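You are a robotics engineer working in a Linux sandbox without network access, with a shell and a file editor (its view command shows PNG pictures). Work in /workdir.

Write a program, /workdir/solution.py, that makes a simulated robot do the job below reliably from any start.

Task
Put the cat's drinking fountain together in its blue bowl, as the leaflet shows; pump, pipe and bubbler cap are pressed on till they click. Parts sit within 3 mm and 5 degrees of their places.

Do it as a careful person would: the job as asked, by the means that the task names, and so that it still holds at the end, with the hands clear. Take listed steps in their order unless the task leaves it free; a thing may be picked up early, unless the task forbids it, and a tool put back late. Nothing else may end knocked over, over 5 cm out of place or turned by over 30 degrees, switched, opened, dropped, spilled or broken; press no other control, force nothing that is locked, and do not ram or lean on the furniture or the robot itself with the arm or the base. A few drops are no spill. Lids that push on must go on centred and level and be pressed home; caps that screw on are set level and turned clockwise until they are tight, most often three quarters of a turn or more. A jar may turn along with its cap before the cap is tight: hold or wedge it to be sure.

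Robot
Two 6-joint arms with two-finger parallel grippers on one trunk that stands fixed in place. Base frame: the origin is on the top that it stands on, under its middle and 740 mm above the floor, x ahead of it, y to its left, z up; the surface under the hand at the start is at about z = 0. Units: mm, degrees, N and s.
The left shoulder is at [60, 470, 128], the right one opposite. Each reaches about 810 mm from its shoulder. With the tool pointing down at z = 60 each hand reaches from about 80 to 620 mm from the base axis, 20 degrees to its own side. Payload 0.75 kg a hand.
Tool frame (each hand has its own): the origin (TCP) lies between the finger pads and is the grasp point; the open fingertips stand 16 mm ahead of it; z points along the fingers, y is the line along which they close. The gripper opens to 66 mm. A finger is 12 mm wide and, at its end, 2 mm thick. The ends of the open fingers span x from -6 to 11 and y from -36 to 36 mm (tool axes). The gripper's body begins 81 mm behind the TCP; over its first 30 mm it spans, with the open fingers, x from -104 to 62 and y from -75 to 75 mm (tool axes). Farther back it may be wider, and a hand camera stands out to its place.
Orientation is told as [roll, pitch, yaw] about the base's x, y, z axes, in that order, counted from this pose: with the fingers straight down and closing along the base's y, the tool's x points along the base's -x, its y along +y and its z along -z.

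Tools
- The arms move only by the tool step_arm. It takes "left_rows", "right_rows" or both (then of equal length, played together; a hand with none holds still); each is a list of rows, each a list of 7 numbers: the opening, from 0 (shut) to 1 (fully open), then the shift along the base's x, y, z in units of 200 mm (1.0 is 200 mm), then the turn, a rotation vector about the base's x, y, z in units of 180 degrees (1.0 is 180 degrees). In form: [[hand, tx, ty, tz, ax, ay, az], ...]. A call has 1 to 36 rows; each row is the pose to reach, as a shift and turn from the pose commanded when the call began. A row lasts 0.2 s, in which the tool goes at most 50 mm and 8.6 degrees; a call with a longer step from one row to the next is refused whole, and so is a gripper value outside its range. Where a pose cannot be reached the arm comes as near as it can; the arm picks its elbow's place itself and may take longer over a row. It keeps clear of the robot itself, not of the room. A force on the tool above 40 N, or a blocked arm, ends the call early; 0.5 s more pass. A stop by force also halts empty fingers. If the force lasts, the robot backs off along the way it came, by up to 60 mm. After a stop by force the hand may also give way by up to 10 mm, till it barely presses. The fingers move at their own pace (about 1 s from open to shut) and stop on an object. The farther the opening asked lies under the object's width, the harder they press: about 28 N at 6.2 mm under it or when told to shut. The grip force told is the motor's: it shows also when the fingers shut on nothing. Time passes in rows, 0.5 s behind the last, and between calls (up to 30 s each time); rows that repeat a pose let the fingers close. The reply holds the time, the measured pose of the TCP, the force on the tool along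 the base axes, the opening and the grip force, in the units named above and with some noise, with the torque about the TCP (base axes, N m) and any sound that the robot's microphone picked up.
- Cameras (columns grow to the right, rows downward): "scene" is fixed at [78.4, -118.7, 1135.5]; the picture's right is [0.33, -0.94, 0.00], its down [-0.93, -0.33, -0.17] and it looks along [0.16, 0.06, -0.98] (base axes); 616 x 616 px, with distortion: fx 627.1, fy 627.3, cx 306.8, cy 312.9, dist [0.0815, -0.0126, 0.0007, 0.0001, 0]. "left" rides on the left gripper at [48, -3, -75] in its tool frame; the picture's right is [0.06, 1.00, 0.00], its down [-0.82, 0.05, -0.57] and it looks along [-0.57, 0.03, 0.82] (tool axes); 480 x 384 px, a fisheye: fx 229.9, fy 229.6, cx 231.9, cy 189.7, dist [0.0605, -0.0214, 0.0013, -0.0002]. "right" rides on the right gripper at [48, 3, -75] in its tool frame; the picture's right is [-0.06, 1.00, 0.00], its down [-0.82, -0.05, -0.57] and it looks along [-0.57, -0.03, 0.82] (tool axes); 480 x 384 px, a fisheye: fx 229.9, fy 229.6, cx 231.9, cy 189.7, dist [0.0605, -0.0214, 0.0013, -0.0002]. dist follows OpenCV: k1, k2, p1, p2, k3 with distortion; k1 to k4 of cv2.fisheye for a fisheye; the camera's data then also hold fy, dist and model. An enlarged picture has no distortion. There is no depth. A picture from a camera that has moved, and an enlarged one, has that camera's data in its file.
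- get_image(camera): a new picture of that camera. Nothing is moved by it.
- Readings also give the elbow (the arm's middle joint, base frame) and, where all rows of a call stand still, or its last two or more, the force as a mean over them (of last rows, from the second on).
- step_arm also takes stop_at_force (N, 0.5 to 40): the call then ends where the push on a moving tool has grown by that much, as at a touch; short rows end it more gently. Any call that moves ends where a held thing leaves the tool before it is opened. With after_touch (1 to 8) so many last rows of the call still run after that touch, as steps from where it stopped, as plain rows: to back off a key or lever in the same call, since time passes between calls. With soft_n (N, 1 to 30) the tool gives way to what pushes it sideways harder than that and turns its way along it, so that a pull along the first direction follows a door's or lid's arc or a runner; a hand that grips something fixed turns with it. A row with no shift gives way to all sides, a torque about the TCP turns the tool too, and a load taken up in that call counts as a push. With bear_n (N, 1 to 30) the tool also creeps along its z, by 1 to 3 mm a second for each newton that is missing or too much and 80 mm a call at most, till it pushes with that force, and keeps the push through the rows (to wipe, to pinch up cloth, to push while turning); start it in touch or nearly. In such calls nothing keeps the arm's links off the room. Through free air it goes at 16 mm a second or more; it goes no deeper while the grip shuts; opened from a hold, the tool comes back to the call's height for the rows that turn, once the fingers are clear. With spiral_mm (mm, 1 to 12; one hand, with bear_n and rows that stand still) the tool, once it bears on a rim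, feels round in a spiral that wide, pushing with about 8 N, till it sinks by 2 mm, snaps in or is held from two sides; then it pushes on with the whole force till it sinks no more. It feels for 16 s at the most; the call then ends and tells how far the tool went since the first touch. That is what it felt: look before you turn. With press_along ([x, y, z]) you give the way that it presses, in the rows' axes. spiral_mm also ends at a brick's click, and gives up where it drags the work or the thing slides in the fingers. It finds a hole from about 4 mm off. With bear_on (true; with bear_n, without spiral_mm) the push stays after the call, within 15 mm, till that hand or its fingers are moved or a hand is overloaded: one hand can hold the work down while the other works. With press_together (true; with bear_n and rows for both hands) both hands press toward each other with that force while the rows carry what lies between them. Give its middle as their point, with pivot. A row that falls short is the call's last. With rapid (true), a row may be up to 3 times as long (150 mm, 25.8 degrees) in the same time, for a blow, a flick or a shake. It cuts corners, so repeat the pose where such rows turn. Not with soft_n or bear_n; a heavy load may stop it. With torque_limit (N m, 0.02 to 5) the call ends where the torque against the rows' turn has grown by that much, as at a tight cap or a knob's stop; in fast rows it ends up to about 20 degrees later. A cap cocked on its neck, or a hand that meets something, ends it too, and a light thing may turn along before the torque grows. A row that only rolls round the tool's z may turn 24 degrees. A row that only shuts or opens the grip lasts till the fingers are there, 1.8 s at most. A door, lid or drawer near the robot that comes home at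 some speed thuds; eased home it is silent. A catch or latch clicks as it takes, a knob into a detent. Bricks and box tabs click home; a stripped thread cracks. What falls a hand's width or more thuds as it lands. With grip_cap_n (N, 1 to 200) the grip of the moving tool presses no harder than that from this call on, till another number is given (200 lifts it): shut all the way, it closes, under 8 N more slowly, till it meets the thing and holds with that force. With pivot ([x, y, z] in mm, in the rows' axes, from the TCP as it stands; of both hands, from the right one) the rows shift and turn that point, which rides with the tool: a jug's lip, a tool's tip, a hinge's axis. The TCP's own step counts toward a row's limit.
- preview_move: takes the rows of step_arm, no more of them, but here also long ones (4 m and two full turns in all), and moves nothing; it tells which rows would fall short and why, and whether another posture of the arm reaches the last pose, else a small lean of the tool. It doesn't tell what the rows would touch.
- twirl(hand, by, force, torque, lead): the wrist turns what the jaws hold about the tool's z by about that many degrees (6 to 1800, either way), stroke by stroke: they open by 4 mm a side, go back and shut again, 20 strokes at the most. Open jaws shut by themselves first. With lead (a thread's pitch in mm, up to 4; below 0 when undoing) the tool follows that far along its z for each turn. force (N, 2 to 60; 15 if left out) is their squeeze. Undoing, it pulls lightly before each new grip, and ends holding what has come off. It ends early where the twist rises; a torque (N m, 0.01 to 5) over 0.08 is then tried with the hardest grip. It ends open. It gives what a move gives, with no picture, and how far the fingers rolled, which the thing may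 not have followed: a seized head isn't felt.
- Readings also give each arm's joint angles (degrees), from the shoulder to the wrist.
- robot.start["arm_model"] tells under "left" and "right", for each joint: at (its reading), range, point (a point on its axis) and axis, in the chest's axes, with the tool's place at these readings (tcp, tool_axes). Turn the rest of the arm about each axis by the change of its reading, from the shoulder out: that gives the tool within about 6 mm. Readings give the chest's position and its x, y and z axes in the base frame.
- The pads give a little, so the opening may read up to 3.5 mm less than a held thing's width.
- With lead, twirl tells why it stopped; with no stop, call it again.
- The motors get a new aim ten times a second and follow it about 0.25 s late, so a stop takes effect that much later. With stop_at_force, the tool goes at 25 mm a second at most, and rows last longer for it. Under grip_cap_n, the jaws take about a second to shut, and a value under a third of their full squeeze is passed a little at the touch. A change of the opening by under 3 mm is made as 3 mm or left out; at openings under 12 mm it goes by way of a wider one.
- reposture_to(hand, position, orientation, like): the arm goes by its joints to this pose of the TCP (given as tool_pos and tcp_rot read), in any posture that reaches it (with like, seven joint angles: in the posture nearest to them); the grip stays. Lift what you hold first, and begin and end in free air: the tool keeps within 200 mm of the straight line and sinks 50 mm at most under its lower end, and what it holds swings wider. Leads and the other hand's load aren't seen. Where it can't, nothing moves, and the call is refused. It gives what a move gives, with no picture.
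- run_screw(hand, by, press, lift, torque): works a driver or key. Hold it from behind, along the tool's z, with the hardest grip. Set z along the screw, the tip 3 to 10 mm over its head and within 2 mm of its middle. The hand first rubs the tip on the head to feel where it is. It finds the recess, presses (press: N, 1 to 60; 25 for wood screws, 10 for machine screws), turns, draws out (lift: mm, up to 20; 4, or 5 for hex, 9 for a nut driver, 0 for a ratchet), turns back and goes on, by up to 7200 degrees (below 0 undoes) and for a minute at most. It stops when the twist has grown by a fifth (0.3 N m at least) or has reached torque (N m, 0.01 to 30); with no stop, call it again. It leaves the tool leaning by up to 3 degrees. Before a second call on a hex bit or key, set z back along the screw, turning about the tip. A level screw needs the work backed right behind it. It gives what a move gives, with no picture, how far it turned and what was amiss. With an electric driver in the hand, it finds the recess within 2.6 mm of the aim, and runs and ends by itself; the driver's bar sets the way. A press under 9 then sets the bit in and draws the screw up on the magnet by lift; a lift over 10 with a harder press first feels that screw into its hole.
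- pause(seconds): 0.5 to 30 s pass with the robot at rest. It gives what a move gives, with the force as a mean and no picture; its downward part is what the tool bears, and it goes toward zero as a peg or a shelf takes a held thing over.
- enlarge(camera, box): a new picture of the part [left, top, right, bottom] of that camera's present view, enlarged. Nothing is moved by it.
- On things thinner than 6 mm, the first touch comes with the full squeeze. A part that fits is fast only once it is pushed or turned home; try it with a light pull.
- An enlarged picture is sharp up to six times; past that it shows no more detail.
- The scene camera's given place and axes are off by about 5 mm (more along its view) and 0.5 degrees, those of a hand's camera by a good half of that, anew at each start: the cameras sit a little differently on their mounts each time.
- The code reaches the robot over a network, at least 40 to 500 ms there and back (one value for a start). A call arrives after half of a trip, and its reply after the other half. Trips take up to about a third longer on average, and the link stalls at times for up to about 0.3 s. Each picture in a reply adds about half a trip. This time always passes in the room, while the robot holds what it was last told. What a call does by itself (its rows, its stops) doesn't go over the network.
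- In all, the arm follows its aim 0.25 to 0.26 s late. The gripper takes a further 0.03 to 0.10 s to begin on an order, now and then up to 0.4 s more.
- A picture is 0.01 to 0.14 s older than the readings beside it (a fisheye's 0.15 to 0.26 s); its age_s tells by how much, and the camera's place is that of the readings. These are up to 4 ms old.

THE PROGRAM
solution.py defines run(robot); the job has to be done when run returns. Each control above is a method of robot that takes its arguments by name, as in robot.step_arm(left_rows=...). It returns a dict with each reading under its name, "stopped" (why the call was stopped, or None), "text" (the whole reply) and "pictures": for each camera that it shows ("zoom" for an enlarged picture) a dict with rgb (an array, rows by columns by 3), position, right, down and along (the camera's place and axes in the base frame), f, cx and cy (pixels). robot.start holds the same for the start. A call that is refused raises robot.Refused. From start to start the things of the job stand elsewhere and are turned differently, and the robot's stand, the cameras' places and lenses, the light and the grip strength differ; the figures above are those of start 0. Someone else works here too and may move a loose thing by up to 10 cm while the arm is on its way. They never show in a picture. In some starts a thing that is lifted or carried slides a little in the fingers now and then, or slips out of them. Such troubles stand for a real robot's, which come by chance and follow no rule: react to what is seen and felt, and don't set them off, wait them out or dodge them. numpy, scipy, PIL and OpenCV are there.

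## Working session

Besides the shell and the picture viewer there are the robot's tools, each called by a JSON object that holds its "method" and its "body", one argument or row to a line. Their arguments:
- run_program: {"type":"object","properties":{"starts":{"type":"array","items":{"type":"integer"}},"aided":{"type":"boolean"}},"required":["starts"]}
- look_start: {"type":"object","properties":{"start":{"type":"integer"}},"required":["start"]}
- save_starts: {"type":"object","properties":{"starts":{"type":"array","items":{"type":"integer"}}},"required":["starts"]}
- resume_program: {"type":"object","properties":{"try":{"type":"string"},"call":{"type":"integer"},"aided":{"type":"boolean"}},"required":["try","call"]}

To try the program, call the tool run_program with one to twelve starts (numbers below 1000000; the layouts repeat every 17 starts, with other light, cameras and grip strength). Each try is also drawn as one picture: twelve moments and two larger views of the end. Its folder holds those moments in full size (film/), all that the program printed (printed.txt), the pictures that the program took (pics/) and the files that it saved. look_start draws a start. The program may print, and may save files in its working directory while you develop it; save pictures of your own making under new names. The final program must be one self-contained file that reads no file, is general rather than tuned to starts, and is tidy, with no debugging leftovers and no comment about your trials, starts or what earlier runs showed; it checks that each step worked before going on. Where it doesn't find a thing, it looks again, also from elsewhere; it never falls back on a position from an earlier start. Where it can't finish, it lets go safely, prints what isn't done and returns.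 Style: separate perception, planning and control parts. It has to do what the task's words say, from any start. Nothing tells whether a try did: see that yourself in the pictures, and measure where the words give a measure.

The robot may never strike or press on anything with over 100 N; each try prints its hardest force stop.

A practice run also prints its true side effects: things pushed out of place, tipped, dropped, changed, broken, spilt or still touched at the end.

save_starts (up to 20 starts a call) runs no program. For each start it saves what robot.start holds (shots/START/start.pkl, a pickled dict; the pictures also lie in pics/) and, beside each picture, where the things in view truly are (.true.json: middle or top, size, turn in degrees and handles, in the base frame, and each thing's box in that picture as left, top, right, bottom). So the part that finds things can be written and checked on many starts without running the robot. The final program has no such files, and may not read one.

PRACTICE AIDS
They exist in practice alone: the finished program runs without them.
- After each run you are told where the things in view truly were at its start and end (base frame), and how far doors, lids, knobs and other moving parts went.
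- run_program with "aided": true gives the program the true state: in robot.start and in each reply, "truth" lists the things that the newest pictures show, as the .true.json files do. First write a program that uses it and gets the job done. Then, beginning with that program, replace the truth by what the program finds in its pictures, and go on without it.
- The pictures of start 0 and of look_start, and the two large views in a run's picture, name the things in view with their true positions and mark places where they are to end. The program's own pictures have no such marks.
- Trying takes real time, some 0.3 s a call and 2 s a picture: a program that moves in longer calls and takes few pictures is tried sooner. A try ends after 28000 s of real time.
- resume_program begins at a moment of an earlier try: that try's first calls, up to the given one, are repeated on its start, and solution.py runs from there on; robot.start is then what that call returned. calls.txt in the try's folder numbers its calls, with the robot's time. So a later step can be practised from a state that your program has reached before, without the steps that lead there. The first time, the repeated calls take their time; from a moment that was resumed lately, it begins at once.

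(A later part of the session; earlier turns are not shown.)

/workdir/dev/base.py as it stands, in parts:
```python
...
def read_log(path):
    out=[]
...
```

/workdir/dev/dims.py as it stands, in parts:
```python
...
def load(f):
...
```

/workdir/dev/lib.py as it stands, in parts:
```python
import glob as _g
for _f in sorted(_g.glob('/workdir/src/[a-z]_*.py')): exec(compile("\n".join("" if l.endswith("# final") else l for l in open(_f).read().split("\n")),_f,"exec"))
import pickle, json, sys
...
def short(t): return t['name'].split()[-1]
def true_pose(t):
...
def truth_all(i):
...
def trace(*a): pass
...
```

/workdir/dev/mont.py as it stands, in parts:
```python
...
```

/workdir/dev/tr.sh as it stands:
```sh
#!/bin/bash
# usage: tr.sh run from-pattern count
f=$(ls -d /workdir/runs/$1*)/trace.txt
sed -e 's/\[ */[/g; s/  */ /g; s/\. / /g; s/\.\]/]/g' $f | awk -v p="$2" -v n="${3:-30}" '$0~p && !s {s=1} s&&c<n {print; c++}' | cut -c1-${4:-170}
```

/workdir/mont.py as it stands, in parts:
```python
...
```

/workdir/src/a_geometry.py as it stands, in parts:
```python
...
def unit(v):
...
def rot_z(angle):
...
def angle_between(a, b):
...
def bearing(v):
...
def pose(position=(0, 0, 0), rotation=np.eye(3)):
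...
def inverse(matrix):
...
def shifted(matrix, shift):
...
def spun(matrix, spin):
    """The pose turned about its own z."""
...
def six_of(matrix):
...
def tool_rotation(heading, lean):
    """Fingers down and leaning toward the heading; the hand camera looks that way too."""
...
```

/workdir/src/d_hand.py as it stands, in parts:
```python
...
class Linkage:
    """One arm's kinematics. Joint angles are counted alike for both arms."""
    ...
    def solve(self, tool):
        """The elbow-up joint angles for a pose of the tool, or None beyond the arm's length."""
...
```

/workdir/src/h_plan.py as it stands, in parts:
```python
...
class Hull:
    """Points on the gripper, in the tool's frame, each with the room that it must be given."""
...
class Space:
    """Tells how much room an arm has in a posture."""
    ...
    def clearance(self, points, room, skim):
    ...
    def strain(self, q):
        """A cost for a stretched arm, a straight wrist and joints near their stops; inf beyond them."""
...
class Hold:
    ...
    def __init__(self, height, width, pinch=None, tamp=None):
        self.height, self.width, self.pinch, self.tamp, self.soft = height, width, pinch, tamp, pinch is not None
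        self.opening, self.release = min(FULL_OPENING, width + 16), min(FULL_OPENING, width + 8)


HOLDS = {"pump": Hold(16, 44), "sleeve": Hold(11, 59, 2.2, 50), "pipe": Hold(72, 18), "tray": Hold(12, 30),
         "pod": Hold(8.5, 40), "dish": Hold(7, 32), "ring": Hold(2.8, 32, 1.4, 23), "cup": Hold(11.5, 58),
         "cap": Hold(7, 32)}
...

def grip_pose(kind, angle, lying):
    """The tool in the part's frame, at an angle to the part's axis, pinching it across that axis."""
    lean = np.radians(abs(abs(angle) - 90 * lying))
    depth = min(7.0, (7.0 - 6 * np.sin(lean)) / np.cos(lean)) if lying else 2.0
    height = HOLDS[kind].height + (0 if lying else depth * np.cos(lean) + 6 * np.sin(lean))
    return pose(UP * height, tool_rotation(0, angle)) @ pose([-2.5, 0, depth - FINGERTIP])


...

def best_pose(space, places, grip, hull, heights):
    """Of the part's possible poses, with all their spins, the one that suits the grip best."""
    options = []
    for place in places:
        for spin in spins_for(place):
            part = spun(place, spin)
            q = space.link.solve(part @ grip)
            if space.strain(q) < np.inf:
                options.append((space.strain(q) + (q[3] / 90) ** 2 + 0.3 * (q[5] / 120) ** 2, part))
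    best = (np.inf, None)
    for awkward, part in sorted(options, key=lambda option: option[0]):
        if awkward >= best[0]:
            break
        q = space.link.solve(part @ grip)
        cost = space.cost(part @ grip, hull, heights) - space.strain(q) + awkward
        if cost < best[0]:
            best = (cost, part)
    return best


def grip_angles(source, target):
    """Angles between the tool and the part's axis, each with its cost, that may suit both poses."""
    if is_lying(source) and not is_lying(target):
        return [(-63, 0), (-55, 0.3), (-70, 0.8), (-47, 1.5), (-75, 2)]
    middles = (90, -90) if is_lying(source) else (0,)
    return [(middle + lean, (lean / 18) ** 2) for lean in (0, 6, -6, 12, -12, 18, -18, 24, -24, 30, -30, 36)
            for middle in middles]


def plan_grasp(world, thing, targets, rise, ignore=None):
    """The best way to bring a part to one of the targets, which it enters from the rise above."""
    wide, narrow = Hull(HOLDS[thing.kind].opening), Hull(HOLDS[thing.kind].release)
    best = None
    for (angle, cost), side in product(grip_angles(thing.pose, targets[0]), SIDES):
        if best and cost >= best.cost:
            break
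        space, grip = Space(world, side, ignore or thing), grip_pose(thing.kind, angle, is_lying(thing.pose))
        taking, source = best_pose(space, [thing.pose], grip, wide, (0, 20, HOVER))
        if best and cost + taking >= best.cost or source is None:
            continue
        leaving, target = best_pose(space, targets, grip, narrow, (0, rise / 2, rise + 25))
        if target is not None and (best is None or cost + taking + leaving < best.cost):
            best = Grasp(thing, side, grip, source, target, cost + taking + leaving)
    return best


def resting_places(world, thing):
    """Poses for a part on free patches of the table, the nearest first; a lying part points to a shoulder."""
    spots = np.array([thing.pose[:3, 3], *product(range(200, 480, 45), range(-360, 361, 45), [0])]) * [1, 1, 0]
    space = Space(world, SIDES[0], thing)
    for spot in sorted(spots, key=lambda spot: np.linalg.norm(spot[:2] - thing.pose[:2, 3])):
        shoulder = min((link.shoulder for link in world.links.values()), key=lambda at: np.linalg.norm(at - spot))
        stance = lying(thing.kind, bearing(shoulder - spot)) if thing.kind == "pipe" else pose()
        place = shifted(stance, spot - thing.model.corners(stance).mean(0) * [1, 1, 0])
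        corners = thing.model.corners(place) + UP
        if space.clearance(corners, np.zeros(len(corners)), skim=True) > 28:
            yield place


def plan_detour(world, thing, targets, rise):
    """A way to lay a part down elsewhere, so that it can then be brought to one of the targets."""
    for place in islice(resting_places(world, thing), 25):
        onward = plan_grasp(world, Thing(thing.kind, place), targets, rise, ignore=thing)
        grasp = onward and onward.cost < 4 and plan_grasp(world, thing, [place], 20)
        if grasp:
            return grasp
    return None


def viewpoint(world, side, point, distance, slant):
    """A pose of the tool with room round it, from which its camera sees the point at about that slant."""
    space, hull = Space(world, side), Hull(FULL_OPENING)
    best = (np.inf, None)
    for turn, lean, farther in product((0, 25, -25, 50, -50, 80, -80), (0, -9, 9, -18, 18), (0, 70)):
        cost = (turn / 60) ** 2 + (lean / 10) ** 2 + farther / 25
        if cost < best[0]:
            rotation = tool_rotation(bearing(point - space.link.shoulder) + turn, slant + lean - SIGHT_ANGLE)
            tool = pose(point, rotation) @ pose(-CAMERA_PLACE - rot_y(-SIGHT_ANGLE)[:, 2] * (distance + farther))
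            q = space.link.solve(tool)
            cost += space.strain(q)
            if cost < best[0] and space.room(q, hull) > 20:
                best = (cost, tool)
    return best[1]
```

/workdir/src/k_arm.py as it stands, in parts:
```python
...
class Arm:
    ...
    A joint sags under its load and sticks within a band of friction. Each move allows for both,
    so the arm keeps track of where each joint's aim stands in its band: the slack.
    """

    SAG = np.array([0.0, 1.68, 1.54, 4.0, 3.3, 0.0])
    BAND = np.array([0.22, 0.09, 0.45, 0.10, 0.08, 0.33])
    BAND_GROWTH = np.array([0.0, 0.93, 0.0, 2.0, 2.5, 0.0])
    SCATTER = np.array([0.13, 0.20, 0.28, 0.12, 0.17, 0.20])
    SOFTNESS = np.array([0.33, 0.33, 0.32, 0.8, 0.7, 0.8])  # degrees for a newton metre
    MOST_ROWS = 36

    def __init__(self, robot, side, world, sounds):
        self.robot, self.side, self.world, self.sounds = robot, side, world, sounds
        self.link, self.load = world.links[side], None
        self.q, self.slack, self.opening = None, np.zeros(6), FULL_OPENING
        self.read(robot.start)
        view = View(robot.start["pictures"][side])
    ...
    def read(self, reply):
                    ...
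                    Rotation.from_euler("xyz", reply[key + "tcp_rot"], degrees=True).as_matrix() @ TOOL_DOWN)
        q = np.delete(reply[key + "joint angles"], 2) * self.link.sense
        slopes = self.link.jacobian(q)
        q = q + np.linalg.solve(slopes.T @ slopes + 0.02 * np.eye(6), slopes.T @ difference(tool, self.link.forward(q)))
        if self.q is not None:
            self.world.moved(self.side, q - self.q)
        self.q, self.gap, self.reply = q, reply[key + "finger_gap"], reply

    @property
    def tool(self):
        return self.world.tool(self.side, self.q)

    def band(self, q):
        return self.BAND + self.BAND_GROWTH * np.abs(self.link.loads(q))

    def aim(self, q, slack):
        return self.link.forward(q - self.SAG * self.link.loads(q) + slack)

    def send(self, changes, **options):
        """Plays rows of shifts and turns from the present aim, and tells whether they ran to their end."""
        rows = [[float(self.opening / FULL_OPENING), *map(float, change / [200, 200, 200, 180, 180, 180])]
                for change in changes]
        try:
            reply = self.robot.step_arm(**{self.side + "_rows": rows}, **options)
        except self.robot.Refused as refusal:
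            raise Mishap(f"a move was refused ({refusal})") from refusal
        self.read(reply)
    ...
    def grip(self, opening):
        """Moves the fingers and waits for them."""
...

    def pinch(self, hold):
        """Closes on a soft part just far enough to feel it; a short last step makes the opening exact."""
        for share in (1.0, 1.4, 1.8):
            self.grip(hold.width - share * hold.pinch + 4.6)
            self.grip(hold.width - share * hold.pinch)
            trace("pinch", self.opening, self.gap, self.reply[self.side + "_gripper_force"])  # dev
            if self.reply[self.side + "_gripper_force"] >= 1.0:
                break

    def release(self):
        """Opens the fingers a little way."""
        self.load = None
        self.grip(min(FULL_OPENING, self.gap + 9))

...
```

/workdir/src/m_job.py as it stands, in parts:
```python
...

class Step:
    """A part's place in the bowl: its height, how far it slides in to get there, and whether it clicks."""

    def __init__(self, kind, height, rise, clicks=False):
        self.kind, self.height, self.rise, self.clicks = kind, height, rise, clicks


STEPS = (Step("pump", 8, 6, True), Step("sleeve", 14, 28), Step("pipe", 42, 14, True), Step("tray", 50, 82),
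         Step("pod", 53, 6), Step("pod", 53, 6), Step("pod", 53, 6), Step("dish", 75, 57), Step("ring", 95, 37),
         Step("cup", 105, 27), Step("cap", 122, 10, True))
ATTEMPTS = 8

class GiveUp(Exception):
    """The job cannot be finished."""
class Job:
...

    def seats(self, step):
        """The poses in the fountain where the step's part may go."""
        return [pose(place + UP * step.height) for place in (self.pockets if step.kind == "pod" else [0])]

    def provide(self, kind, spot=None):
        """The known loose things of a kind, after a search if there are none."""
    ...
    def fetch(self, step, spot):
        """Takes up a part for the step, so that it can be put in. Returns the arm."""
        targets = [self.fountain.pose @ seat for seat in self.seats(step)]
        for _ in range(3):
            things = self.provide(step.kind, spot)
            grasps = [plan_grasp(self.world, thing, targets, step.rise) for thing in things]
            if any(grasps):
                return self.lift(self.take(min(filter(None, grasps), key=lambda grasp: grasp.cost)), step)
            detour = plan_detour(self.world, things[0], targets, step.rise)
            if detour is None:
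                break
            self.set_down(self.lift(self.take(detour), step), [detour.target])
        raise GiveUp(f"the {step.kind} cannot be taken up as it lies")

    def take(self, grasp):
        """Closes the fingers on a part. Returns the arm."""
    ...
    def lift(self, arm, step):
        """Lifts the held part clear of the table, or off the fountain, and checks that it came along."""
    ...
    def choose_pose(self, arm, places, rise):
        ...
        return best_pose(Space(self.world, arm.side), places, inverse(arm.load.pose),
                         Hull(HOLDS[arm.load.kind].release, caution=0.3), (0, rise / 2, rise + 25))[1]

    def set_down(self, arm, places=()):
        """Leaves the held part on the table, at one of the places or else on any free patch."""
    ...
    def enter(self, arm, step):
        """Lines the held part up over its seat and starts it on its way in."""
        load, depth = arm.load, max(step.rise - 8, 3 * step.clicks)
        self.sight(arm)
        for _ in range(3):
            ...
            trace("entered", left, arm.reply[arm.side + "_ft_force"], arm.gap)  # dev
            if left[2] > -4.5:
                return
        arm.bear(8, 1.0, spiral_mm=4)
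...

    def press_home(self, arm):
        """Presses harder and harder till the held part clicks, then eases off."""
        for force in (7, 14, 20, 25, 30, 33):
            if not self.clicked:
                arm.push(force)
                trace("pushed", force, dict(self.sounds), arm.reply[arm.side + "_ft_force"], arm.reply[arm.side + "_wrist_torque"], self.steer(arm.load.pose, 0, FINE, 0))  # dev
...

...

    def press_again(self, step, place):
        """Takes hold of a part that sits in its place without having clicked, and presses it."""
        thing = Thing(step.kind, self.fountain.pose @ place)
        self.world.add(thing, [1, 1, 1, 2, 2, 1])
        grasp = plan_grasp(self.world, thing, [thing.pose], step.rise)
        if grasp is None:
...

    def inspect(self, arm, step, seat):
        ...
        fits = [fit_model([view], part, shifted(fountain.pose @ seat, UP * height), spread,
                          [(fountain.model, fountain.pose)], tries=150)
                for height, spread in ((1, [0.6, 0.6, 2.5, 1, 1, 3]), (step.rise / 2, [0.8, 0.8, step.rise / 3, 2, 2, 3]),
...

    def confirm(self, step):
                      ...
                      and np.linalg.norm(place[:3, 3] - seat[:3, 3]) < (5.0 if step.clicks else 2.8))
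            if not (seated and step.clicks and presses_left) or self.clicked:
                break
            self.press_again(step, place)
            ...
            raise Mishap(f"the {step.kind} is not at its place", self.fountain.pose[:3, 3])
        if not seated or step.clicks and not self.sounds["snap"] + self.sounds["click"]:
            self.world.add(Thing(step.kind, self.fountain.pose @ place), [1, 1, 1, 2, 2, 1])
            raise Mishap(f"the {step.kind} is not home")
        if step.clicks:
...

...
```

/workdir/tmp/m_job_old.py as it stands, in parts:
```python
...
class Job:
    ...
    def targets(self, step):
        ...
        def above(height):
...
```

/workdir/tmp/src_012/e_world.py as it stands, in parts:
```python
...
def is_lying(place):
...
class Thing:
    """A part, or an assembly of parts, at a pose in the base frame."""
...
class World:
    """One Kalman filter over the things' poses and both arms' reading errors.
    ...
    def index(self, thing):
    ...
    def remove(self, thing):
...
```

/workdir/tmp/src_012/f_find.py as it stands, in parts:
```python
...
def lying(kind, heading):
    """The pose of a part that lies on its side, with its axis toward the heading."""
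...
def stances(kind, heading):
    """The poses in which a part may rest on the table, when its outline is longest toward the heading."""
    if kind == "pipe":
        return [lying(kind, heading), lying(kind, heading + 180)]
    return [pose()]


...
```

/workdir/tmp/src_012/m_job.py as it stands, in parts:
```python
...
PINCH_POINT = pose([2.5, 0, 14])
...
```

```bash
cd /workdir; dev/tr.sh 014_start40 '===== pump' 62 130 | grep -v travel
```

```text
===== pump left 0 0.0 47.5
 #72 fit pump 0.53 723 [-1 -0.2 0.4 -0.1 -0.2 -0 ] [96.3 133.8 0.4]
at 14 [1.3 -0.6 -0.2 -0.4 -0.6 -0.1]
 #73 fit pump 0.59 728 [-0.3 0.3 -0 -0.1 -0.2 -0 ] [96.3 134.4 -0 ]
at 0 [0 0.4 -0.5 -1.5 -0.2 0.1]
gap 42.5 28.7
 #74 load pump 0.59 0.59 1 618 [0.2 -0.4 0.2 -0.2 -0.1 -0 ] 42.5
 #75 load pump 0.58 0.59 1 223 [-0.5 0.1 0.6 0.1 0.5 0 ] 42.5
 #76 fit bowl 0.58 451 [-0.8 0.8 0.7 -0.3 -0.2 0 ] [346.2 58.5 0.9]
 #77 load pump 0.60 0.61 1 224 [0 -0 0.1 0 -0 0 ] 42.5
 #78 fit bowl 0.54 413 [0.3 -0.1 0.4 -0.2 -0.1 0 ] [346.4 58.3 0.6]
aligned [-0 -0.1 -3 -0.2 -0.2 0.4]
 truth [('bowl', [344.0, 57.0, 40.0], 0, [0.0, 80.0]), ('pump', [345.0, 57.0, 44.0], 0, [20.0, 68.0])]
entered [-2.1 3.5 -3.9 0.4 0.1 0.1] [0.3, 1.1, 2.4] 42.5
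pushed 7 {} [-1.1, 1.2, 12.1] [-0.11, -0.13, -0.06] [-1 2.2 -5.4 -0.2 -0.5 0 ]
pushed 14 {} [0.2, 0.0, 22.2] [0.11, 0.04, -0.06] [-0 0.5 -3.1 -0.8 -0.9 0 ]
pushed 20 {} [2.7, -4.8, 34.7] [0.34, 0.0, -0.03] [0 0.4 -2.9 -0.8 -0.9 -0.1]
pushed 25 {} [-2.6, 3.4, 34.1] [0.11, -0.14, -0.04] [0 0.3 -2.8 -0.8 -0.9 -0.1]
pushed 30 {} [0.6, -1.1, 38.7] [0.22, -0.07, -0.01] [0.2 -0.1 -1 -1 -1 -0.1]
pushed 33 {} [-0.8, 1.5, 38.5] [0.05, -0.16, 0.0] [0.9 -1.1 5 -1.6 -1.4 0 ]
home [1.6 -1.5 4.8 -1.8 -1.6 -0 ] [-1.1, 1.1, -1.3] 42.3
 #79 fit bowl 0.51 944 [-0.5 0.2 1.1 0.1 0.1 -0 ] [345.9 58.5 1.3]
 #80 inspect ['0.49', '0.49', '0.51'] 209 [-0.4 0.5 3.9 -0.3 -0.2 -0 ]
 truth [('bowl', [344.0, 57.0, 40.0], 0, [0.0, 80.0]), ('pump', [344.0, 56.0, 35.0], 8, [7.0, 63.0])]
===== pump left 0 0.0 93.7
 #81 fit pump 0.33 681 [-0.1 0.2 -1.1 -0.6 -0.4 0 ] [345.6 59.1 11.1]
 #82 fit pump 0.33 720 [-0.2 0.9 -0.7 1.5 0.2 0 ] [345.4 59.8 11.4]
MISHAP ('the pump is not where it was', array([345.67, 58.89, 12.14]))
 #83 fit bowl 0.53 927 [-0.1 0.1 0.4 -0 -0 0 ] [345.9 58.6 0.6]
 #84 inspect ['0.56', '0.58', '0.58'] 209 [-0.3 0.3 3.6 -0.3 -0.4 -0 ]
 truth [('bowl', [344.0, 57.0, 40.0], 0, [0.0, 80.0]), ('pump', [344.0, 56.0, 35.0], 8, [7.0, 63.0])]
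===== pump left 0 0.0 102.5
 #85 fit pump 0.35 709 [0.1 0 -0.3 -1.5 -0.4 0 ] [345.8 59 11.6]
 #86 fit pump 0.34 711 [0.1 0 -0.4 -1.3 -0.4 -0 ] [345.8 59 11.5]
MISHAP ('the pump is not where it was', array([345.64, 58.94, 11.85]))
 #87 fit bowl 0.52 926 [-0.1 0.1 0.5 0.1 0.1 -0 ] [345.8 58.7 0.7]
 #88 inspect ['0.46', '0.50', '0.52'] 206 [-0.2 0.2 2.8 -0.1 -0.3 -0 ]
 truth [('bowl', [344.0, 57.0, 40.0], 0, [0.0, 80.0]), ('pump', [344.0, 56.0, 35.0], 8, [7.0, 63.0])]
===== pump left 0 0.0 111.5
 #89 fit pump 0.33 682 [-0 0.8 -0.2 -0.7 -0.5 0 ] [345.6 59.6 10.8]
 #90 fit pump 0.31 736 [-0.1 0.8 0.9 0.6 1.3 0 ] [345.5 59.6 12 ]
MISHAP ('the pump is not where it was', array([345.66, 58.75, 11.02]))
 #91 fit bowl 0.51 924 [-0.1 -0.1 0.5 0 0.1 0 ] [345.8 58.6 0.8]
 #92 inspect ['0.50', '0.51', '0.51'] 208 [-0.3 0.4 3.7 -0.4 -0.4 -0 ]
 truth [('bowl', [344.0, 57.0, 40.0], 0, [0.0, 80.0]), ('pump', [344.0, 56.0, 35.0], 8, [7.0, 63.0])]
===== pump left 0 0.0 120.2
 #93 fit pump 0.33 718 [-0.2 -0.2 -0.9 -1.4 -0.2 -0 ] [345.4 58.7 11 ]
 #94 fit pump 0.31 724 [-0.1 0.2 -0.2 -0.3 0 0 ] [345.5 59.1 11.7]
MISHAP ('the pump is not where it was', array([345.63, 58.85, 11.88]))
 #95 fit bowl 0.53 930 [-0.1 0 0.3 0 0.1 0 ] [345.8 58.6 0.5]
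 #96 inspect ['0.49', '0.50', '0.57'] 199 [1.2 -2.9 4.2 -7.8 -3.9 0 ]
```

```bash
cd /workdir/dev; python - <<'EOF'
from lib import *
for run in ('014_start35','014_start36','014_start40','014_start41'):
  L=read_log('/workdir/runs/'+run); print(run); prev={}
  for i,e in enumerate(L):
    if e[0]!='step_arm': continue
    s='left' if 'left_rows' in e[1] else 'right'; g=e[1][s+'_rows'][-1][0]*66
    if min(abs(g-61.4),abs(g-35.2))<.01:
        print(i,s,[(round(x[1][s+'_rows'][-1][0]*66,1),x[2][s+'_finger_gap'],x[2][s+'_gripper_force']) for x in L[i-1:i+6] if s+'_rows' in x[1]])
EOF
cd ..; grep -A12 '===== cap' runs/014_start{36,40,41}/trace.txt | grep -E 'aligned|entered' | cut -c1-150; for r in runs/014_start{36,40,41}; do awk '/=====/{p=($2=="cap")} p' $r/trace.txt | grep -E 'aligned|entered|home'; done
```

```text
014_start35
61 left [(66.0, 66.0, 0.0), (61.4, 61.1, 0.2), (56.8, 57.1, 0.3), (60.5, 60.1, 0.0), (55.9, 56.1, 0.9), (59.6, 59.4, 0.1), (55.0, 54.1, 1.0)]
014_start36
67 left [(66.0, 66.0, 0.1), (61.4, 61.1, 0.1), (56.8, 55.4, 1.5), (56.8, 55.4, 1.0), (56.8, 55.4, 0.3)]
288 right [(48.0, 48.1, 0.1), (35.2, 35.1, 0.1), (30.6, 30.9, 0.1), (34.6, 35.1, 0.1), (30.0, 30.4, 1.1), (30.0, 30.4, 0.9)]
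014_start40
133 left [(66.0, 66.1, 0.0), (61.4, 61.0, 0.0), (56.8, 50.0, 8.5), (56.8, 56.5, 0.4), (56.8, 56.5, 0.6)]
355 left [(48.0, 48.1, 0.1), (35.2, 34.9, 0.0), (30.6, 29.0, 2.4), (30.6, 29.0, 2.1), (30.6, 29.0, 2.1)]
014_start41
65 left [(66.0, 65.8, 0.0), (61.4, 61.9, 0.0), (56.8, 55.3, 1.0), (56.8, 55.1, 1.2), (56.8, 55.1, 0.7)]
278 left [(48.0, 47.9, 0.0), (35.2, 35.0, 0.0), (30.6, 29.6, 2.7), (30.6, 29.6, 3.0), (30.6, 29.6, 2.9)]
aligned [-0.1  0.3  1.6 -0.7 -0.3 -0.2]
entered [ 0.5  1.  -2.7  0.2 -0.1 -1.3] [0.2, 0.3, 2.4] 30.4
home [ 0.8  0.7 -0.7  0.4 -0.1 -1.3] [3.2, 3.7, 3.4] 30.4
aligned [-0.2  0.8 -1.  -0.2  0.9  2.4]
entered [-0.3 -0.2 -3.8  0.3  0.4  3.2] [-4.9, -9.1, 5.4] 30.2
home [-0.1  0.8 -0.4  0.6  0.1  3.7] [0.1, 0.4, 3.5] 30.2
aligned [-0.3  0.  -1.4 -0.9  0.6 -0.7]
entered [-0.1 -0.1 -4.7 -0.3 -0.1 -0.1] [-3.0, -9.7, 2.8] 30.3
aligned [-0.3  0.   1.3  0.2  0.4 -1.4]
entered [-0.3 -0.6 -6.5  0.1 -0.1 -0.5] [-1.1, -3.0, 3.6] 30.3
aligned [ 1.   1.6  2.2  0.3 -0.3 -0.6]
entered [ 0.1  0.  -3.   0.3 -0.5 -0.3] [-0.9, -3.1, 3.8] 30.3
home [ 0.8  1.  -0.8  1.1 -0.8 -0.2] [-1.4, -1.4, 0.7] 30.3
```

```bash
cd /workdir; grep -B12 -A8 'cannot be put' runs/014_start40/trace.txt | sed -e 's/\[ */[/g; s/  */ /g; s/\. / /g; s/\.\]/]/g' | cut -c1-140; grep 'load tray' runs/014_start40/trace.txt; cat dev/t9.py
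```

```text
===== pod left 0 1.7 291.6
travel right 2 [-0.6 -2 -3.8 -0.2 0.6 -0.6]
travel left 3 [-3.9 -0.9 0.3 0 0.2 -0.8]
 #135 fit pod 0.79 553 [0.2 0.5 0.2 0.1 -0 0 ] [183.4 5.6 0.1]
at 14 [0.8 -0.9 -1.5 -0.2 0.2 0.2]
 #136 fit pod 0.75 565 [-0.2 0.1 0.2 -0 -0.1 -0 ] [183.1 5.6 0.2]
at 0 [-0 1 0.5 -0.6 0.1 0.4]
gap 38.5 29.6
 #137 load pod 0.74 0.74 1 458 [0.1 0.3 0.3 -0 -0.1 0 ] 38.5
travel left 2 [-0.4 1.8 -1.4 0.1 0.1 -0 ]
set down [1.6 -0.7 -0.1 0.2 0.2 -0.2]
 #138 fit pod 0.80 555 [-0.1 0.2 0.3 -0 -0.1 -0 ] [181.3 5.8 0.3]
MISHAP ('the pod cannot be put in as it is held', None)
===== pod left 0 1.7 323.5
travel left 2 [0.7 0.1 -1.5 -0.1 0.1 0.4]
 #139 fit pod 0.80 553 [0.2 -0 0.1 -0 -0 -0 ] [181.5 5.7 0.1]
at 14 [0.7 0.1 2 -0.4 0.2 0.7]
 #140 fit pod 0.75 565 [-0.4 0.2 -0.1 -0.1 -0 -0 ] [181.1 5.9 -0.1]
at 0 [0.3 -0.9 0.5 0.6 0.5 0.3]
gap 38.3 28.7
 #141 load pod 0.75 0.75 1 449 [0.3 -0.5 0.3 -0.3 -0.1 0 ] 38.3
   #126 load tray 0.62 0.62 12 1139 [  6.   -0.4   0.7  -0.8 -20.7  -2. ] 29.0
   #127 load tray 0.62 0.62 1 1133 [-0.3 -0.2 -0.  -0.4  0.9 -0. ] 29.0
   #130 load tray 0.62 0.62 1 1141 [-0.1 -0.  -0.   0.1  0.   0. ] 29.0
from lib import *
import time
def world_of(i):
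    st=pickle.load(open(f'../shots/{i}/start.pkl','rb'))
    w=World({s:Linkage(st['arm_model'][s],np.array(st['chest position'])) for s in SIDES})
    for t in truth_all(i):
        if short(t)=='leaflet':
            R=rot_z(t['yaw']+90); w.leaflet=pose([*t['centre'][:2],0]-R[:,0]*96.5,R)
        else: w.add(Thing(short(t),true_pose(t)),np.ones(6))
    return w
if __name__=='__main__':
  for i in range(17):
    w=world_of(i); B=[t for t in w.things if t.kind=='bowl']
    if not B: print(i,'no bowl'); continue
    B=B[0]; out=[]; t0=time.time()
    for kind,z,rise in (('pump',6,10),('sleeve',12,30),('pipe',40,15),('tray',48,84),('pod',51,10),('pod',51,10),('pod',51,10),('dish',75,57),('ring',95,37),('cup',105,27),('cap',116,14)):
        th=[t for t in w.things if t.kind==kind]
        if not th: out.append(kind+' -'); continue
        th=th[0]; places=[pose([0,0,z])] if kind!='pod' else pk
        g=plan_grasp(w,th,[B.pose@p for p in places],rise)
        w.remove(th)
        if kind=='tray': pk=[pose(p+UP*51) for p in POCKET_PLACES]
        if kind=='pod' and g:
            j=np.argmin([np.linalg.norm((B.pose@p)[:3,3]-g.target[:3,3]) for p in pk]); B.model.bodies.append((SHAPES[kind],pk.pop(j)))
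        elif kind!='pod': B.model.bodies.append((SHAPES[kind],places[0]))
        out.append(kind+(' NONE' if g is None else ' %s%d:%.1f'%(g.side[0],round(np.degrees(np.arctan2(g.grip[0,2],-g.grip[2,2]))),g.cost)))
    print(i,' '.join(out),'%.0fs'%(time.time()-t0),'' if w.leaflet is not None else 'noleaf')
```

```bash
cd /workdir; python - <<'EOF'
def edit(f):
    global s,name
    name='/workdir/src/'+f; s=open(name).read()
def sub(a,b):
    global s
    assert s.count(a)==1,(s.count(a),a); s=s.replace(a,b); open(name,'w').write(s)
def between(a,b,new):
    global s
    i=s.index(a); j=s.index(b,i); s=s[:i]+new+s[j:]; open(name,'w').write(s)
edit('h_plan.py')
between('def grip_pose','def best_pose','''def grip_pose(kind, angle):
    """The tool in a standing part's frame, leaning by the angle, with its lowest corner at the hold's height."""
    lean = np.radians(abs(angle))
    height = HOLDS[kind].height + 2 * np.cos(lean) + 6 * np.sin(lean)
    return pose(UP * height, tool_rotation(0, angle)) @ inverse(PINCH_POINT)


def lying_grip_pose(kind, angle, height, roll):
    """The tool in a lying part's frame, at an angle to its axis and rolled about it, just clear of the table."""
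    lean, hold = np.radians(abs(abs(angle) - 90)), HOLDS[kind]
    room = hold.width / 2 - 2 - 6 * np.sin(lean) - (hold.opening / 2 + 2) * np.sin(np.radians(abs(roll)))
    return pose(UP * height, tool_rotation(roll, angle)) @ pose([-2.5, 0, min(7.0, room / np.cos(lean)) - FINGERTIP])


def grips(kind, source, target):
    """Poses of the tool in the part's frame that may suit both its poses, each with its cost, the cheapest first."""
    leans, height = [(lean, (lean / 18) ** 2) for lean in range(-30, 37, 6)], HOLDS[kind].height
    if not is_lying(source):
        options = [(grip_pose(kind, lean), cost) for lean, cost in leans]
    elif not is_lying(target):
        options = [(lying_grip_pose(kind, angle, height, 0), cost)
                   for angle, cost in ((-63, 0), (-55, 0.3), (-70, 0.8), (-47, 1.5), (-75, 2))]
    else:
        options = [(lying_grip_pose(kind, end * (90 + lean), place, roll), cost + abs(roll) / 4)
                   for (lean, cost), end, place, roll
                   in product(leans, (1, -1), (height, SHAPES[kind].height - height), (0, 12, -12))]
    return sorted(options, key=lambda option: option[1])


def spins_for(place, spacing):
    """The turns of a part about its own axis to choose from; a lying part has its x straight up or down."""
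    if is_lying(place):
        return bearing(place[2, :2]) + np.array([0, 180])
    return np.arange(0, 360, spacing)


''')
sub('def best_pose(space, places, grip, hull, heights):','def best_pose(space, places, grip, hull, heights, spacing=15):')
sub('for spin in spins_for(place):','for spin in spins_for(place, spacing):')
between('def grip_angles','def plan_grasp','')
sub('''    for (angle, cost), side in product(grip_angles(thing.pose, targets[0]), SIDES):''','''    for (grip, cost), side in product(grips(thing.kind, thing.pose, targets[0]), SIDES):''')
sub('''        space, grip = Space(world, side, ignore or thing), grip_pose(thing.kind, angle, is_lying(thing.pose))
''','''        space = Space(world, side, ignore or thing)
''')
between('        stance = lying(thing.kind','def plan_detour','''        for stance in stances(thing.kind, bearing(shoulder - spot))[::2]:
            place = shifted(stance, spot - thing.model.corners(stance).mean(0) * [1, 1, 0])
            corners = thing.model.corners(place) + UP
            if space.clearance(corners, np.zeros(len(corners)), skim=True) > 28:
                yield place


''')
sub('islice(resting_places(world, thing), 25)','islice(resting_places(world, thing), 40)')
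sub('self.opening, self.release = min(FULL_OPENING, width + 16)','self.opening, self.release = min(FULL_OPENING, width + min(16, width / 2))')
edit('f_find.py')
sub("return [lying(kind, heading), lying(kind, heading + 180)]","return [lying(kind, heading), lying(kind, heading + 180), pose()]")
edit('k_arm.py')
sub("[0.33, 0.33, 0.32, 0.8, 0.7, 0.8]","[0.22, 0.22, 0.22, 0.54, 0.47, 0.54]")
between('    def pinch','    def release','''    def pinch(self, hold):
        """Closes on a soft part just far enough to feel it. The fingers make no short steps, so each try opens them."""
        for share in (1.0, 1.4, 1.8):
            if share > 1:
                self.grip(hold.width + 4)
            self.grip(hold.width - share * hold.pinch)
            trace("pinch", self.opening, self.gap, self.reply[self.side + "_gripper_force"])  # dev
            if self.reply[self.side + "_gripper_force"] >= 1.0:
                break

''')
edit('m_job.py')
between('class Step','ATTEMPTS','''class Step:
    """A part's height in the bowl, how far it slides in to get there, and how far of that it must be pressed."""

    def __init__(self, kind, height, rise, pressed=0):
        self.kind, self.height, self.rise, self.pressed, self.clicks = kind, height, rise, pressed, pressed > 0


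STEPS = (Step("pump", 8, 6, 2), Step("sleeve", 14, 28), Step("pipe", 42, 14, 2), Step("tray", 50, 82),
         Step("pod", 53, 6), Step("pod", 53, 6), Step("pod", 53, 6), Step("dish", 75, 57), Step("ring", 95, 37),
         Step("cup", 105, 27), Step("cap", 122, 10, 6.5))
''')
sub("(0, rise / 2, rise + 25))[1]","(0, rise / 2, rise + 25), spacing=5)[1]")
sub("max(step.rise - 8, 3 * step.clicks)","max(step.rise - 8, step.pressed)")
sub("            if left[2] > -4.5:\n","            if left[2] > -4.5 and np.linalg.norm(left[:2]) < 2.3:\n")
sub('''        for force in (7, 14, 20, 25, 30, 33):
            if not self.clicked:
''','''        for force in (7, 14, 19, 23, 27, 30):
            if not self.clicked and arm.reply[arm.side + "_ft_force"][2] < 30:
''')
sub('''        """Takes hold of a part that sits in its place without having clicked, and presses it."""
        thing = Thing(step.kind, self.fountain.pose @ place)
        self.world.add(thing, [1, 1, 1, 2, 2, 1])
''','''        """Takes hold of a part that has clicked on while another joint came apart, and presses them home."""
        thing = self.loosen(step, place)
''')
sub('''    def press_again(self''','''    def loosen(self, step, place):
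        """Takes in a part at a pose in the fountain as a thing of its own."""
        thing = Thing(step.kind, self.fountain.pose @ place)
        self.world.add(thing, [2, 2, 2, 4, 4, 1])
        return thing

    def press_again(self''')
sub('''            if not (seated and step.clicks and presses_left) or self.clicked:
''','''            if not (seated and step.clicks and self.clicks and presses_left) or self.clicked:
''')
sub('''step.clicks and not self.sounds["snap"] + self.sounds["click"]:
            self.world.add(Thing(step.kind, self.fountain.pose @ place), [1, 1, 1, 2, 2, 1])
''','''step.clicks and not self.clicks:
            self.loosen(step, place)
''')
between('    @property\n    def clicked','    def seats','''    @property
    def clicks(self):
        """How many joints have been heard to take since the last part was found clicked home."""
        return self.sounds["snap"] + self.sounds["click"]

    @property
    def clicked(self):
        """Whether those are more than have been heard to come apart."""
        return self.clicks > self.sounds["pop"]

''')
sub("fountain.pose)], tries=150)","fountain.pose)], tries=300)")
EOF
cat > dev/t9.py <<'EOF'
from lib import *
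import time
def world_of(i):
    st=pickle.load(open(f'../shots/{i}/start.pkl','rb'))
    w=World({s:Linkage(st['arm_model'][s],np.array(st['chest position'])) for s in SIDES})
    for t in truth_all(i):
        if short(t)=='leaflet':
            R=rot_z(t['yaw']+90); w.leaflet=pose([*t['centre'][:2],0]-R[:,0]*96.5,R)
        else: w.add(Thing(short(t),true_pose(t)),np.ones(6))
    return w
def gap(w,th):
    c=th.corners+UP; return Space(w,'left',th).clearance(c,np.zeros(len(c)),True)
def desc(g): return '%s%d:%.0f'%(g.side[0],round(angle_between(g.grip[:3,2],-UP)),g.cost)
if __name__=='__main__':
  rng=np.random.default_rng(int(sys.argv[1])); move=float(sys.argv[2])
  for i in range(17):
    w=world_of(i); B=[t for t in w.things if t.kind=='bowl'][0]; out=[]; t0=time.time(); pk=list(POCKET_PLACES)
    for st in STEPS:
        th=[t for t in w.things if t.kind==st.kind]
        if not th: out.append(st.kind+' -'); continue
        th=th[0]; p0=th.pose
        for _ in range(50*(move>0)):
            th.pose=shifted(p0,unit([*rng.normal(size=2),0])*rng.uniform(0.4,1)*move)
            inside=any(np.linalg.norm(th.corners.mean(0)[:2]-o.pose[:2,3])<SHAPES[o.kind].radius for o in w.things if o is not th)
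            if gap(w,th)>15 and not inside and 60<th.pose[0,3]<640: break
            th.pose=p0
        places=[pose(p+UP*st.height) for p in (pk if st.kind=='pod' else [0])]; T=[B.pose@p for p in places]
        g=plan_grasp(w,th,T,st.rise)
        if g is None:
            t1=time.time(); d=plan_detour(w,th,T,st.rise)
            out.append('%s %s gap%.0f %s (%.0fs)'%(st.kind,th.pose[:2,3].round(),gap(w,th),'NONE' if d is None else 'detour '+desc(d)+' up'*(not is_lying(d.target)),time.time()-t1))
        elif g.cost>5: out.append(st.kind+' '+desc(g))
        w.remove(th); j=0
        if st.kind=='pod':
            j=np.argmin([np.linalg.norm(p[:3,3]-g.target[:3,3]) for p in T]) if g else 0; pk.pop(j)
        B.model.bodies.append((SHAPES[st.kind],places[j]))
    print(i,' | '.join(out),'%.0fs'%(time.time()-t0),'' if w.leaflet is not None else 'noleaf',flush=True)
EOF
cd dev; export OMP_NUM_THREADS=1; (python t9.py 0 0 > ../tmp/p0.txt 2>&1 &  python t9.py 1 100 > ../tmp/p1.txt 2>&1; wait); cat ../tmp/p0.txt ../tmp/p1.txt
```

```text
0  5s 
1 pipe [367. -83.] gap25 detour r96:5 (0s) 4s 
2 pod r30:6 4s 
3  3s 
4 pipe [476. 461.] gap30 detour l90:0 (0s) 4s 
5  6s noleaf
6  4s 
7 pod r30:5 3s 
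8  5s 
9  6s 
10  5s 
11  4s 
12 pipe [431. -19.] gap27 NONE (6s) 9s 
13 pipe [461. 300.] gap28 detour l90:3 (0s) 5s 
14 pod r30:5 4s 
15 pipe [268. 228.] gap30 detour l90:4 (1s) 5s 
16 pipe [569. 397.] gap30 detour l90:0 (0s) 4s 
0  5s 
1  4s 
2 pod r30:6 3s 
3  3s 
4  4s 
5  5s noleaf
6  3s 
7  3s 
8 pipe l55:7 7s 
9 pipe [519. 417.] gap30 detour l96:1 (0s) 5s 
10 pipe l75:5 5s 
11 pipe [362.  62.] gap19 NONE (5s) | pod r24:5 10s 
12 pipe [426. -67.] gap30 detour r96:3 (0s) 3s 
13  4s 
14 pod r30:5 4s 
15 pipe [242. 262.] gap18 detour l90:4 (1s) | cap r36:8 6s 
16 pipe [612. 431.] gap30 detour l90:0 (0s) 3s 
```

```bash
cd /workdir/dev; export OMP_NUM_THREADS=1; cat > t20.py <<'EOF'
from t9 import *
w=world_of(12)
for t in list(w.things):
    if t.kind in('pump','sleeve'): w.remove(t)
p=[t for t in w.things if t.kind=='pipe'][0]; print(p.pose[:3,3],p.pose[:3,2],six_of(w.leaflet))
for t in w.things:
    d=np.linalg.norm(t.pose[:2,3]-p.corners.mean(0)[:2])
    if d<200: print(t.kind,t.pose[:2,3],d)
for side in SIDES:
  sp=Space(w,side,p); res=[]
  for grip,cost in grips('pipe',p.pose,p.pose):
    for spin in spins_for(p.pose,15):
        T=spun(p.pose,spin)@grip
        if T[2,2]>0: continue
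        qs=[sp.link.solve(shifted(T,UP*h)) for h in (0,20,55)]; st=max(sp.strain(q) for q in qs)
        if st<np.inf: res.append((round(min(sp.room(q,Hull(27),True) for q in qs),1),round(st,1),round(cost,1),T[:3,3].round(),T[:3,2].round(2)))
  for r in sorted(res,key=lambda r:-r[0])[:5]: print(side,r)
EOF
python t20.py; grep -E '=====' ../runs/010_start29/trace.txt | head -5
```

```text
[431.22 -18.97  11.97] [ 0.02  1.   -0.03] [475.56 -67.63   0.     0.     0.    -2.  ]
bowl [305.  30.] 127.58023520523116
pod [ 338. -117.] 162.90493553076445
pipe [431.22 -18.97] 35.14107995505896
left (np.float64(-5.4), np.float64(0.0), 1.0, array([433.,  59.,  19.]), array([-0.01, -0.34, -0.94]))
left (np.float64(-5.8), np.float64(0.9), 0.0, array([432.,  51.,  19.]), array([-0.  , -0.03, -1.  ]))
left (np.float64(-5.8), np.float64(0.0), 0.4, array([433.,  58.,  19.]), array([-0.  , -0.24, -0.97]))
left (np.float64(-5.8), np.float64(0.0), 1.8, array([433.,  56.,  20.]), array([-0.01, -0.44, -0.9 ]))
left (np.float64(-5.9), np.float64(1.4), 0.4, array([432.,  -1.,  22.]), array([-0.  , -0.24, -0.97]))
right (np.float64(-4.9), np.float64(0.6), 1.0, array([431.,  -6.,  21.]), array([ 0.  ,  0.28, -0.96]))
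right (np.float64(-5.5), np.float64(2.5), 0.4, array([432.,  -0.,  22.]), array([ 0.  ,  0.17, -0.98]))
right (np.float64(-5.6), np.float64(0.8), 1.0, array([432.,  -1.,  22.]), array([ 0.  ,  0.28, -0.96]))
right (np.float64(-5.7), np.float64(1.9), 0.4, array([431.,  -5.,  21.]), array([ 0.  ,  0.17, -0.98]))
right (np.float64(-5.7), np.float64(0.2), 1.8, array([431.,  -3.,  22.]), array([ 0.01,  0.37, -0.93]))
```

```bash
cd /workdir; cat > dev/ed.py <<'EOF'
s=name=None
def edit(f):
    global s,name
    name='/workdir/src/'+f; s=open(name).read()
def sub(a,b):
    global s
    assert s.count(a)==1,(s.count(a),a); s=s.replace(a,b); open(name,'w').write(s)
def between(a,b,new):
    global s
    assert s.count(a)==1,(s.count(a),a)
    i=s.index(a); j=s.index(b,i) if b else len(s); s=s[:i]+new+s[j:]; open(name,'w').write(s)
EOF
cd dev; python - <<'EOF'
from ed import *
edit('h_plan.py')
sub("range(-30, 37, 6)","range(-36, 43, 6)")
sub("(0, 12, -12))]","range(-12, 13, 6))]")
sub('''def plan_grasp(world, thing, targets, rise, ignore=None):
    """The best way to bring a part to one of the targets, which it enters from the rise above."""
    wide, narrow = Hull(HOLDS[thing.kind].opening), Hull''','''def plan_grasp(world, thing, targets, rise, caution=1.0, ignore=None):
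    """The best way to bring a part to one of the targets, which it enters from the rise above."""
    wide, narrow = Hull(HOLDS[thing.kind].opening, caution=caution), Hull''')
between('def plan_detour','def viewpoint','''def plan_detour(world, thing, targets, rise, caution):
    """A way to lay a part down elsewhere, so that it can then be brought to one of the targets."""
    def leads_on(place):
        onward = plan_grasp(world, Thing(thing.kind, place), targets, rise, ignore=thing)
        return onward and onward.cost < 4

    places = islice(filter(leads_on, islice(resting_places(world, thing), 50)), 4)
    return next(filter(None, (plan_grasp(world, thing, [place], 20, caution) for place in places)), None)


def plan_fetch(world, things, targets, rise):
    """The best grasp on one of like things, with less room if need be, and whether it leads right to a target."""
    for caution in (1.0, 0.5, 0.1):
        grasps = [plan_grasp(world, thing, targets, rise, caution) for thing in things]
        if any(grasps):
            return min(filter(None, grasps), key=lambda grasp: grasp.cost), True
        detour = plan_detour(world, things[0], targets, rise, caution)
        if detour:
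            return detour, False
    return None, False


''')
edit('m_job.py')
between('            things = self.provide(step.kind, spot)','        raise GiveUp(f"the {step.kind} cannot be taken','''            grasp, direct = plan_fetch(self.world, self.provide(step.kind, spot), targets, step.rise)
            if grasp is None:
                break
            arm = self.lift(self.take(grasp), step)
            if direct:
                return arm
            self.set_down(arm, [grasp.target])
''')
EOF
python - <<'EOF'
s=open('t9.py').read()
a=s.index("        g=plan_grasp"); b=s.index("        w.remove(th); j=0")
s=s[:a]+'''        t1=time.time(); g,direct=plan_fetch(w,[th],T,st.rise)
        if not direct:
            out.append('%s %s gap%.0f %s (%.0fs)'%(st.kind,th.pose[:2,3].round(),gap(w,th),'NONE' if g is None else 'detour '+desc(g)+' up'*(not is_lying(g.target)),time.time()-t1))
        elif g.cost>6: out.append(st.kind+' '+desc(g))
'''+s[b:]
s=s.replace("print(i,' | '","out and print(i,' | '")
open('t9.py','w').write(s)
EOF
export OMP_NUM_THREADS=1; (python t9.py 0 0 > ../tmp/p0.txt 2>&1; python t9.py 2 100 > ../tmp/p2.txt 2>&1) &  (python t9.py 1 100 > ../tmp/p1.txt 2>&1; python t9.py 3 100 > ../tmp/p3.txt 2>&1); wait; tail -n 20 ../tmp/p[0-3].txt
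```

```text
==> ../tmp/p0.txt <==
1 pipe [367. -83.] gap25 detour r96:5 (1s) 4s 
4 pipe [476. 461.] gap30 detour l90:0 (0s) 4s 
12 pipe [431. -19.] gap27 NONE (5s) 8s 
13 pipe [461. 300.] gap28 detour l90:2 (0s) 6s 
15 pipe [268. 228.] gap30 detour l96:3 (1s) 5s 
16 pipe [569. 397.] gap30 detour l90:0 (0s) 3s 

==> ../tmp/p1.txt <==
8 pipe l55:7 5s 
9 pipe [519. 417.] gap30 detour l96:1 (0s) 4s 
11 pipe [362.  62.] gap19 NONE (1s) 5s 
12 pipe [426. -67.] gap30 detour r96:3 (0s) 3s 
15 pipe [242. 262.] gap18 detour l96:3 (1s) | cap r36:7 5s 
16 pipe [612. 431.] gap30 detour l90:0 (0s) 4s 

==> ../tmp/p2.txt <==
10 pipe [142.  50.] gap24 detour l84:6 (6s) 10s 
11 pipe [382.  23.] gap22 NONE (2s) 7s 
12 pipe [407. -94.] gap19 detour r96:1 (0s) 4s 
15 pipe [187. 206.] gap30 detour l96:4 (1s) 5s 
16 cap r18:7 5s 

==> ../tmp/p3.txt <==
7 pipe [484.  67.] gap16 NONE (3s) 8s 
9 pipe [387. 348.] gap30 detour l102:3 (0s) 6s 
10 pipe [146.  73.] gap30 detour l90:3 (1s) 7s 
12 pipe [424. -64.] gap29 detour r102:5 (0s) 5s 
15 pipe [210. 206.] gap30 detour l90:5 (0s) 5s 
```

```bash
cd /workdir/dev; export OMP_NUM_THREADS=1; sed -i 's/Hull(27)/Hull(27,caution=0.1)/' t20.py; cat >> t20.py <<'EOF'
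B=[t for t in w.things if t.kind=='bowl'][0]; T=[B.pose@pose([0,0,42])]
for pl in islice(resting_places(w,p),24):
    g=plan_grasp(w,Thing('pipe',pl),T,14,ignore=p); print(pl[:3,3].round(),g and desc(g),end='; ')
EOF
python t20.py
```

```text
[431.22 -18.97  11.97] [ 0.02  1.   -0.03] [475.56 -67.63   0.     0.     0.    -2.  ]
bowl [305.  30.] 127.58023520523116
pod [ 338. -117.] 162.90493553076445
pipe [431.22 -18.97] 35.14107995505896
left (np.float64(0.6), np.float64(0.0), 5.5, array([432.,  63.,  19.]), array([ 0.07, -0.62, -0.78]))
left (np.float64(0.4), np.float64(2.3), 1.5, array([434.,  51.,  20.]), array([-0.11, -0.03, -0.99]))
left (np.float64(0.4), np.float64(0.0), 1.8, array([433.,  56.,  20.]), array([-0.01, -0.44, -0.9 ]))
left (np.float64(0.3), np.float64(1.8), 1.5, array([434.,  56.,  20.]), array([-0.11, -0.03, -0.99]))
left (np.float64(-0.1), np.float64(0.0), 0.4, array([433.,  58.,  19.]), array([-0.  , -0.24, -0.97]))
right (np.float64(0.3), np.float64(0.0), 4.3, array([430.,  -9.,  22.]), array([ 0.1 ,  0.47, -0.88]))
right (np.float64(0.3), np.float64(0.0), 6.9, array([430.,  -8.,  24.]), array([ 0.09,  0.64, -0.76]))
right (np.float64(0.3), np.float64(0.5), 8.4, array([429., -10.,  25.]), array([ 0.17,  0.64, -0.75]))
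right (np.float64(0.2), np.float64(0.2), 1.8, array([431.,  -3.,  22.]), array([ 0.01,  0.37, -0.93]))
right (np.float64(0.0), np.float64(0.0), 5.5, array([430., -11.,  21.]), array([ 0.09,  0.56, -0.82]))
[425.   0.   0.] l18:2; [425.  90.   0.] l6:0; [ 404. -110.   12.] r70:2; [425. 135.   0.] l6:0; [404. 110.  12.] l70:2; [380. 135.   0.] l6:0; [ 406. -156.   12.] r70:3; [ 380. -180.    0.] r12:1; [ 335. -180.    0.] r12:1; [425. 180.   0.] l6:0; [245. -90.   0.] r12:1; [406. 156.  12.] l70:3; [380. 180.   0.] l6:0; [ 408. -204.   12.] r75:3; [ 380. -225.    0.] r12:1; [359. 155.  12.] l75:3; [335. 180.   0.] l6:0; [ 335. -225.    0.] r12:1; [200. -45.   0.] l6:0; [200. -90.   0.] r12:1; [312. 152.  12.] l75:3; [290. 180.   0.] l6:0; [425. 225.   0.] l6:0; [ 380. -270.    0.] r12:1; 
```

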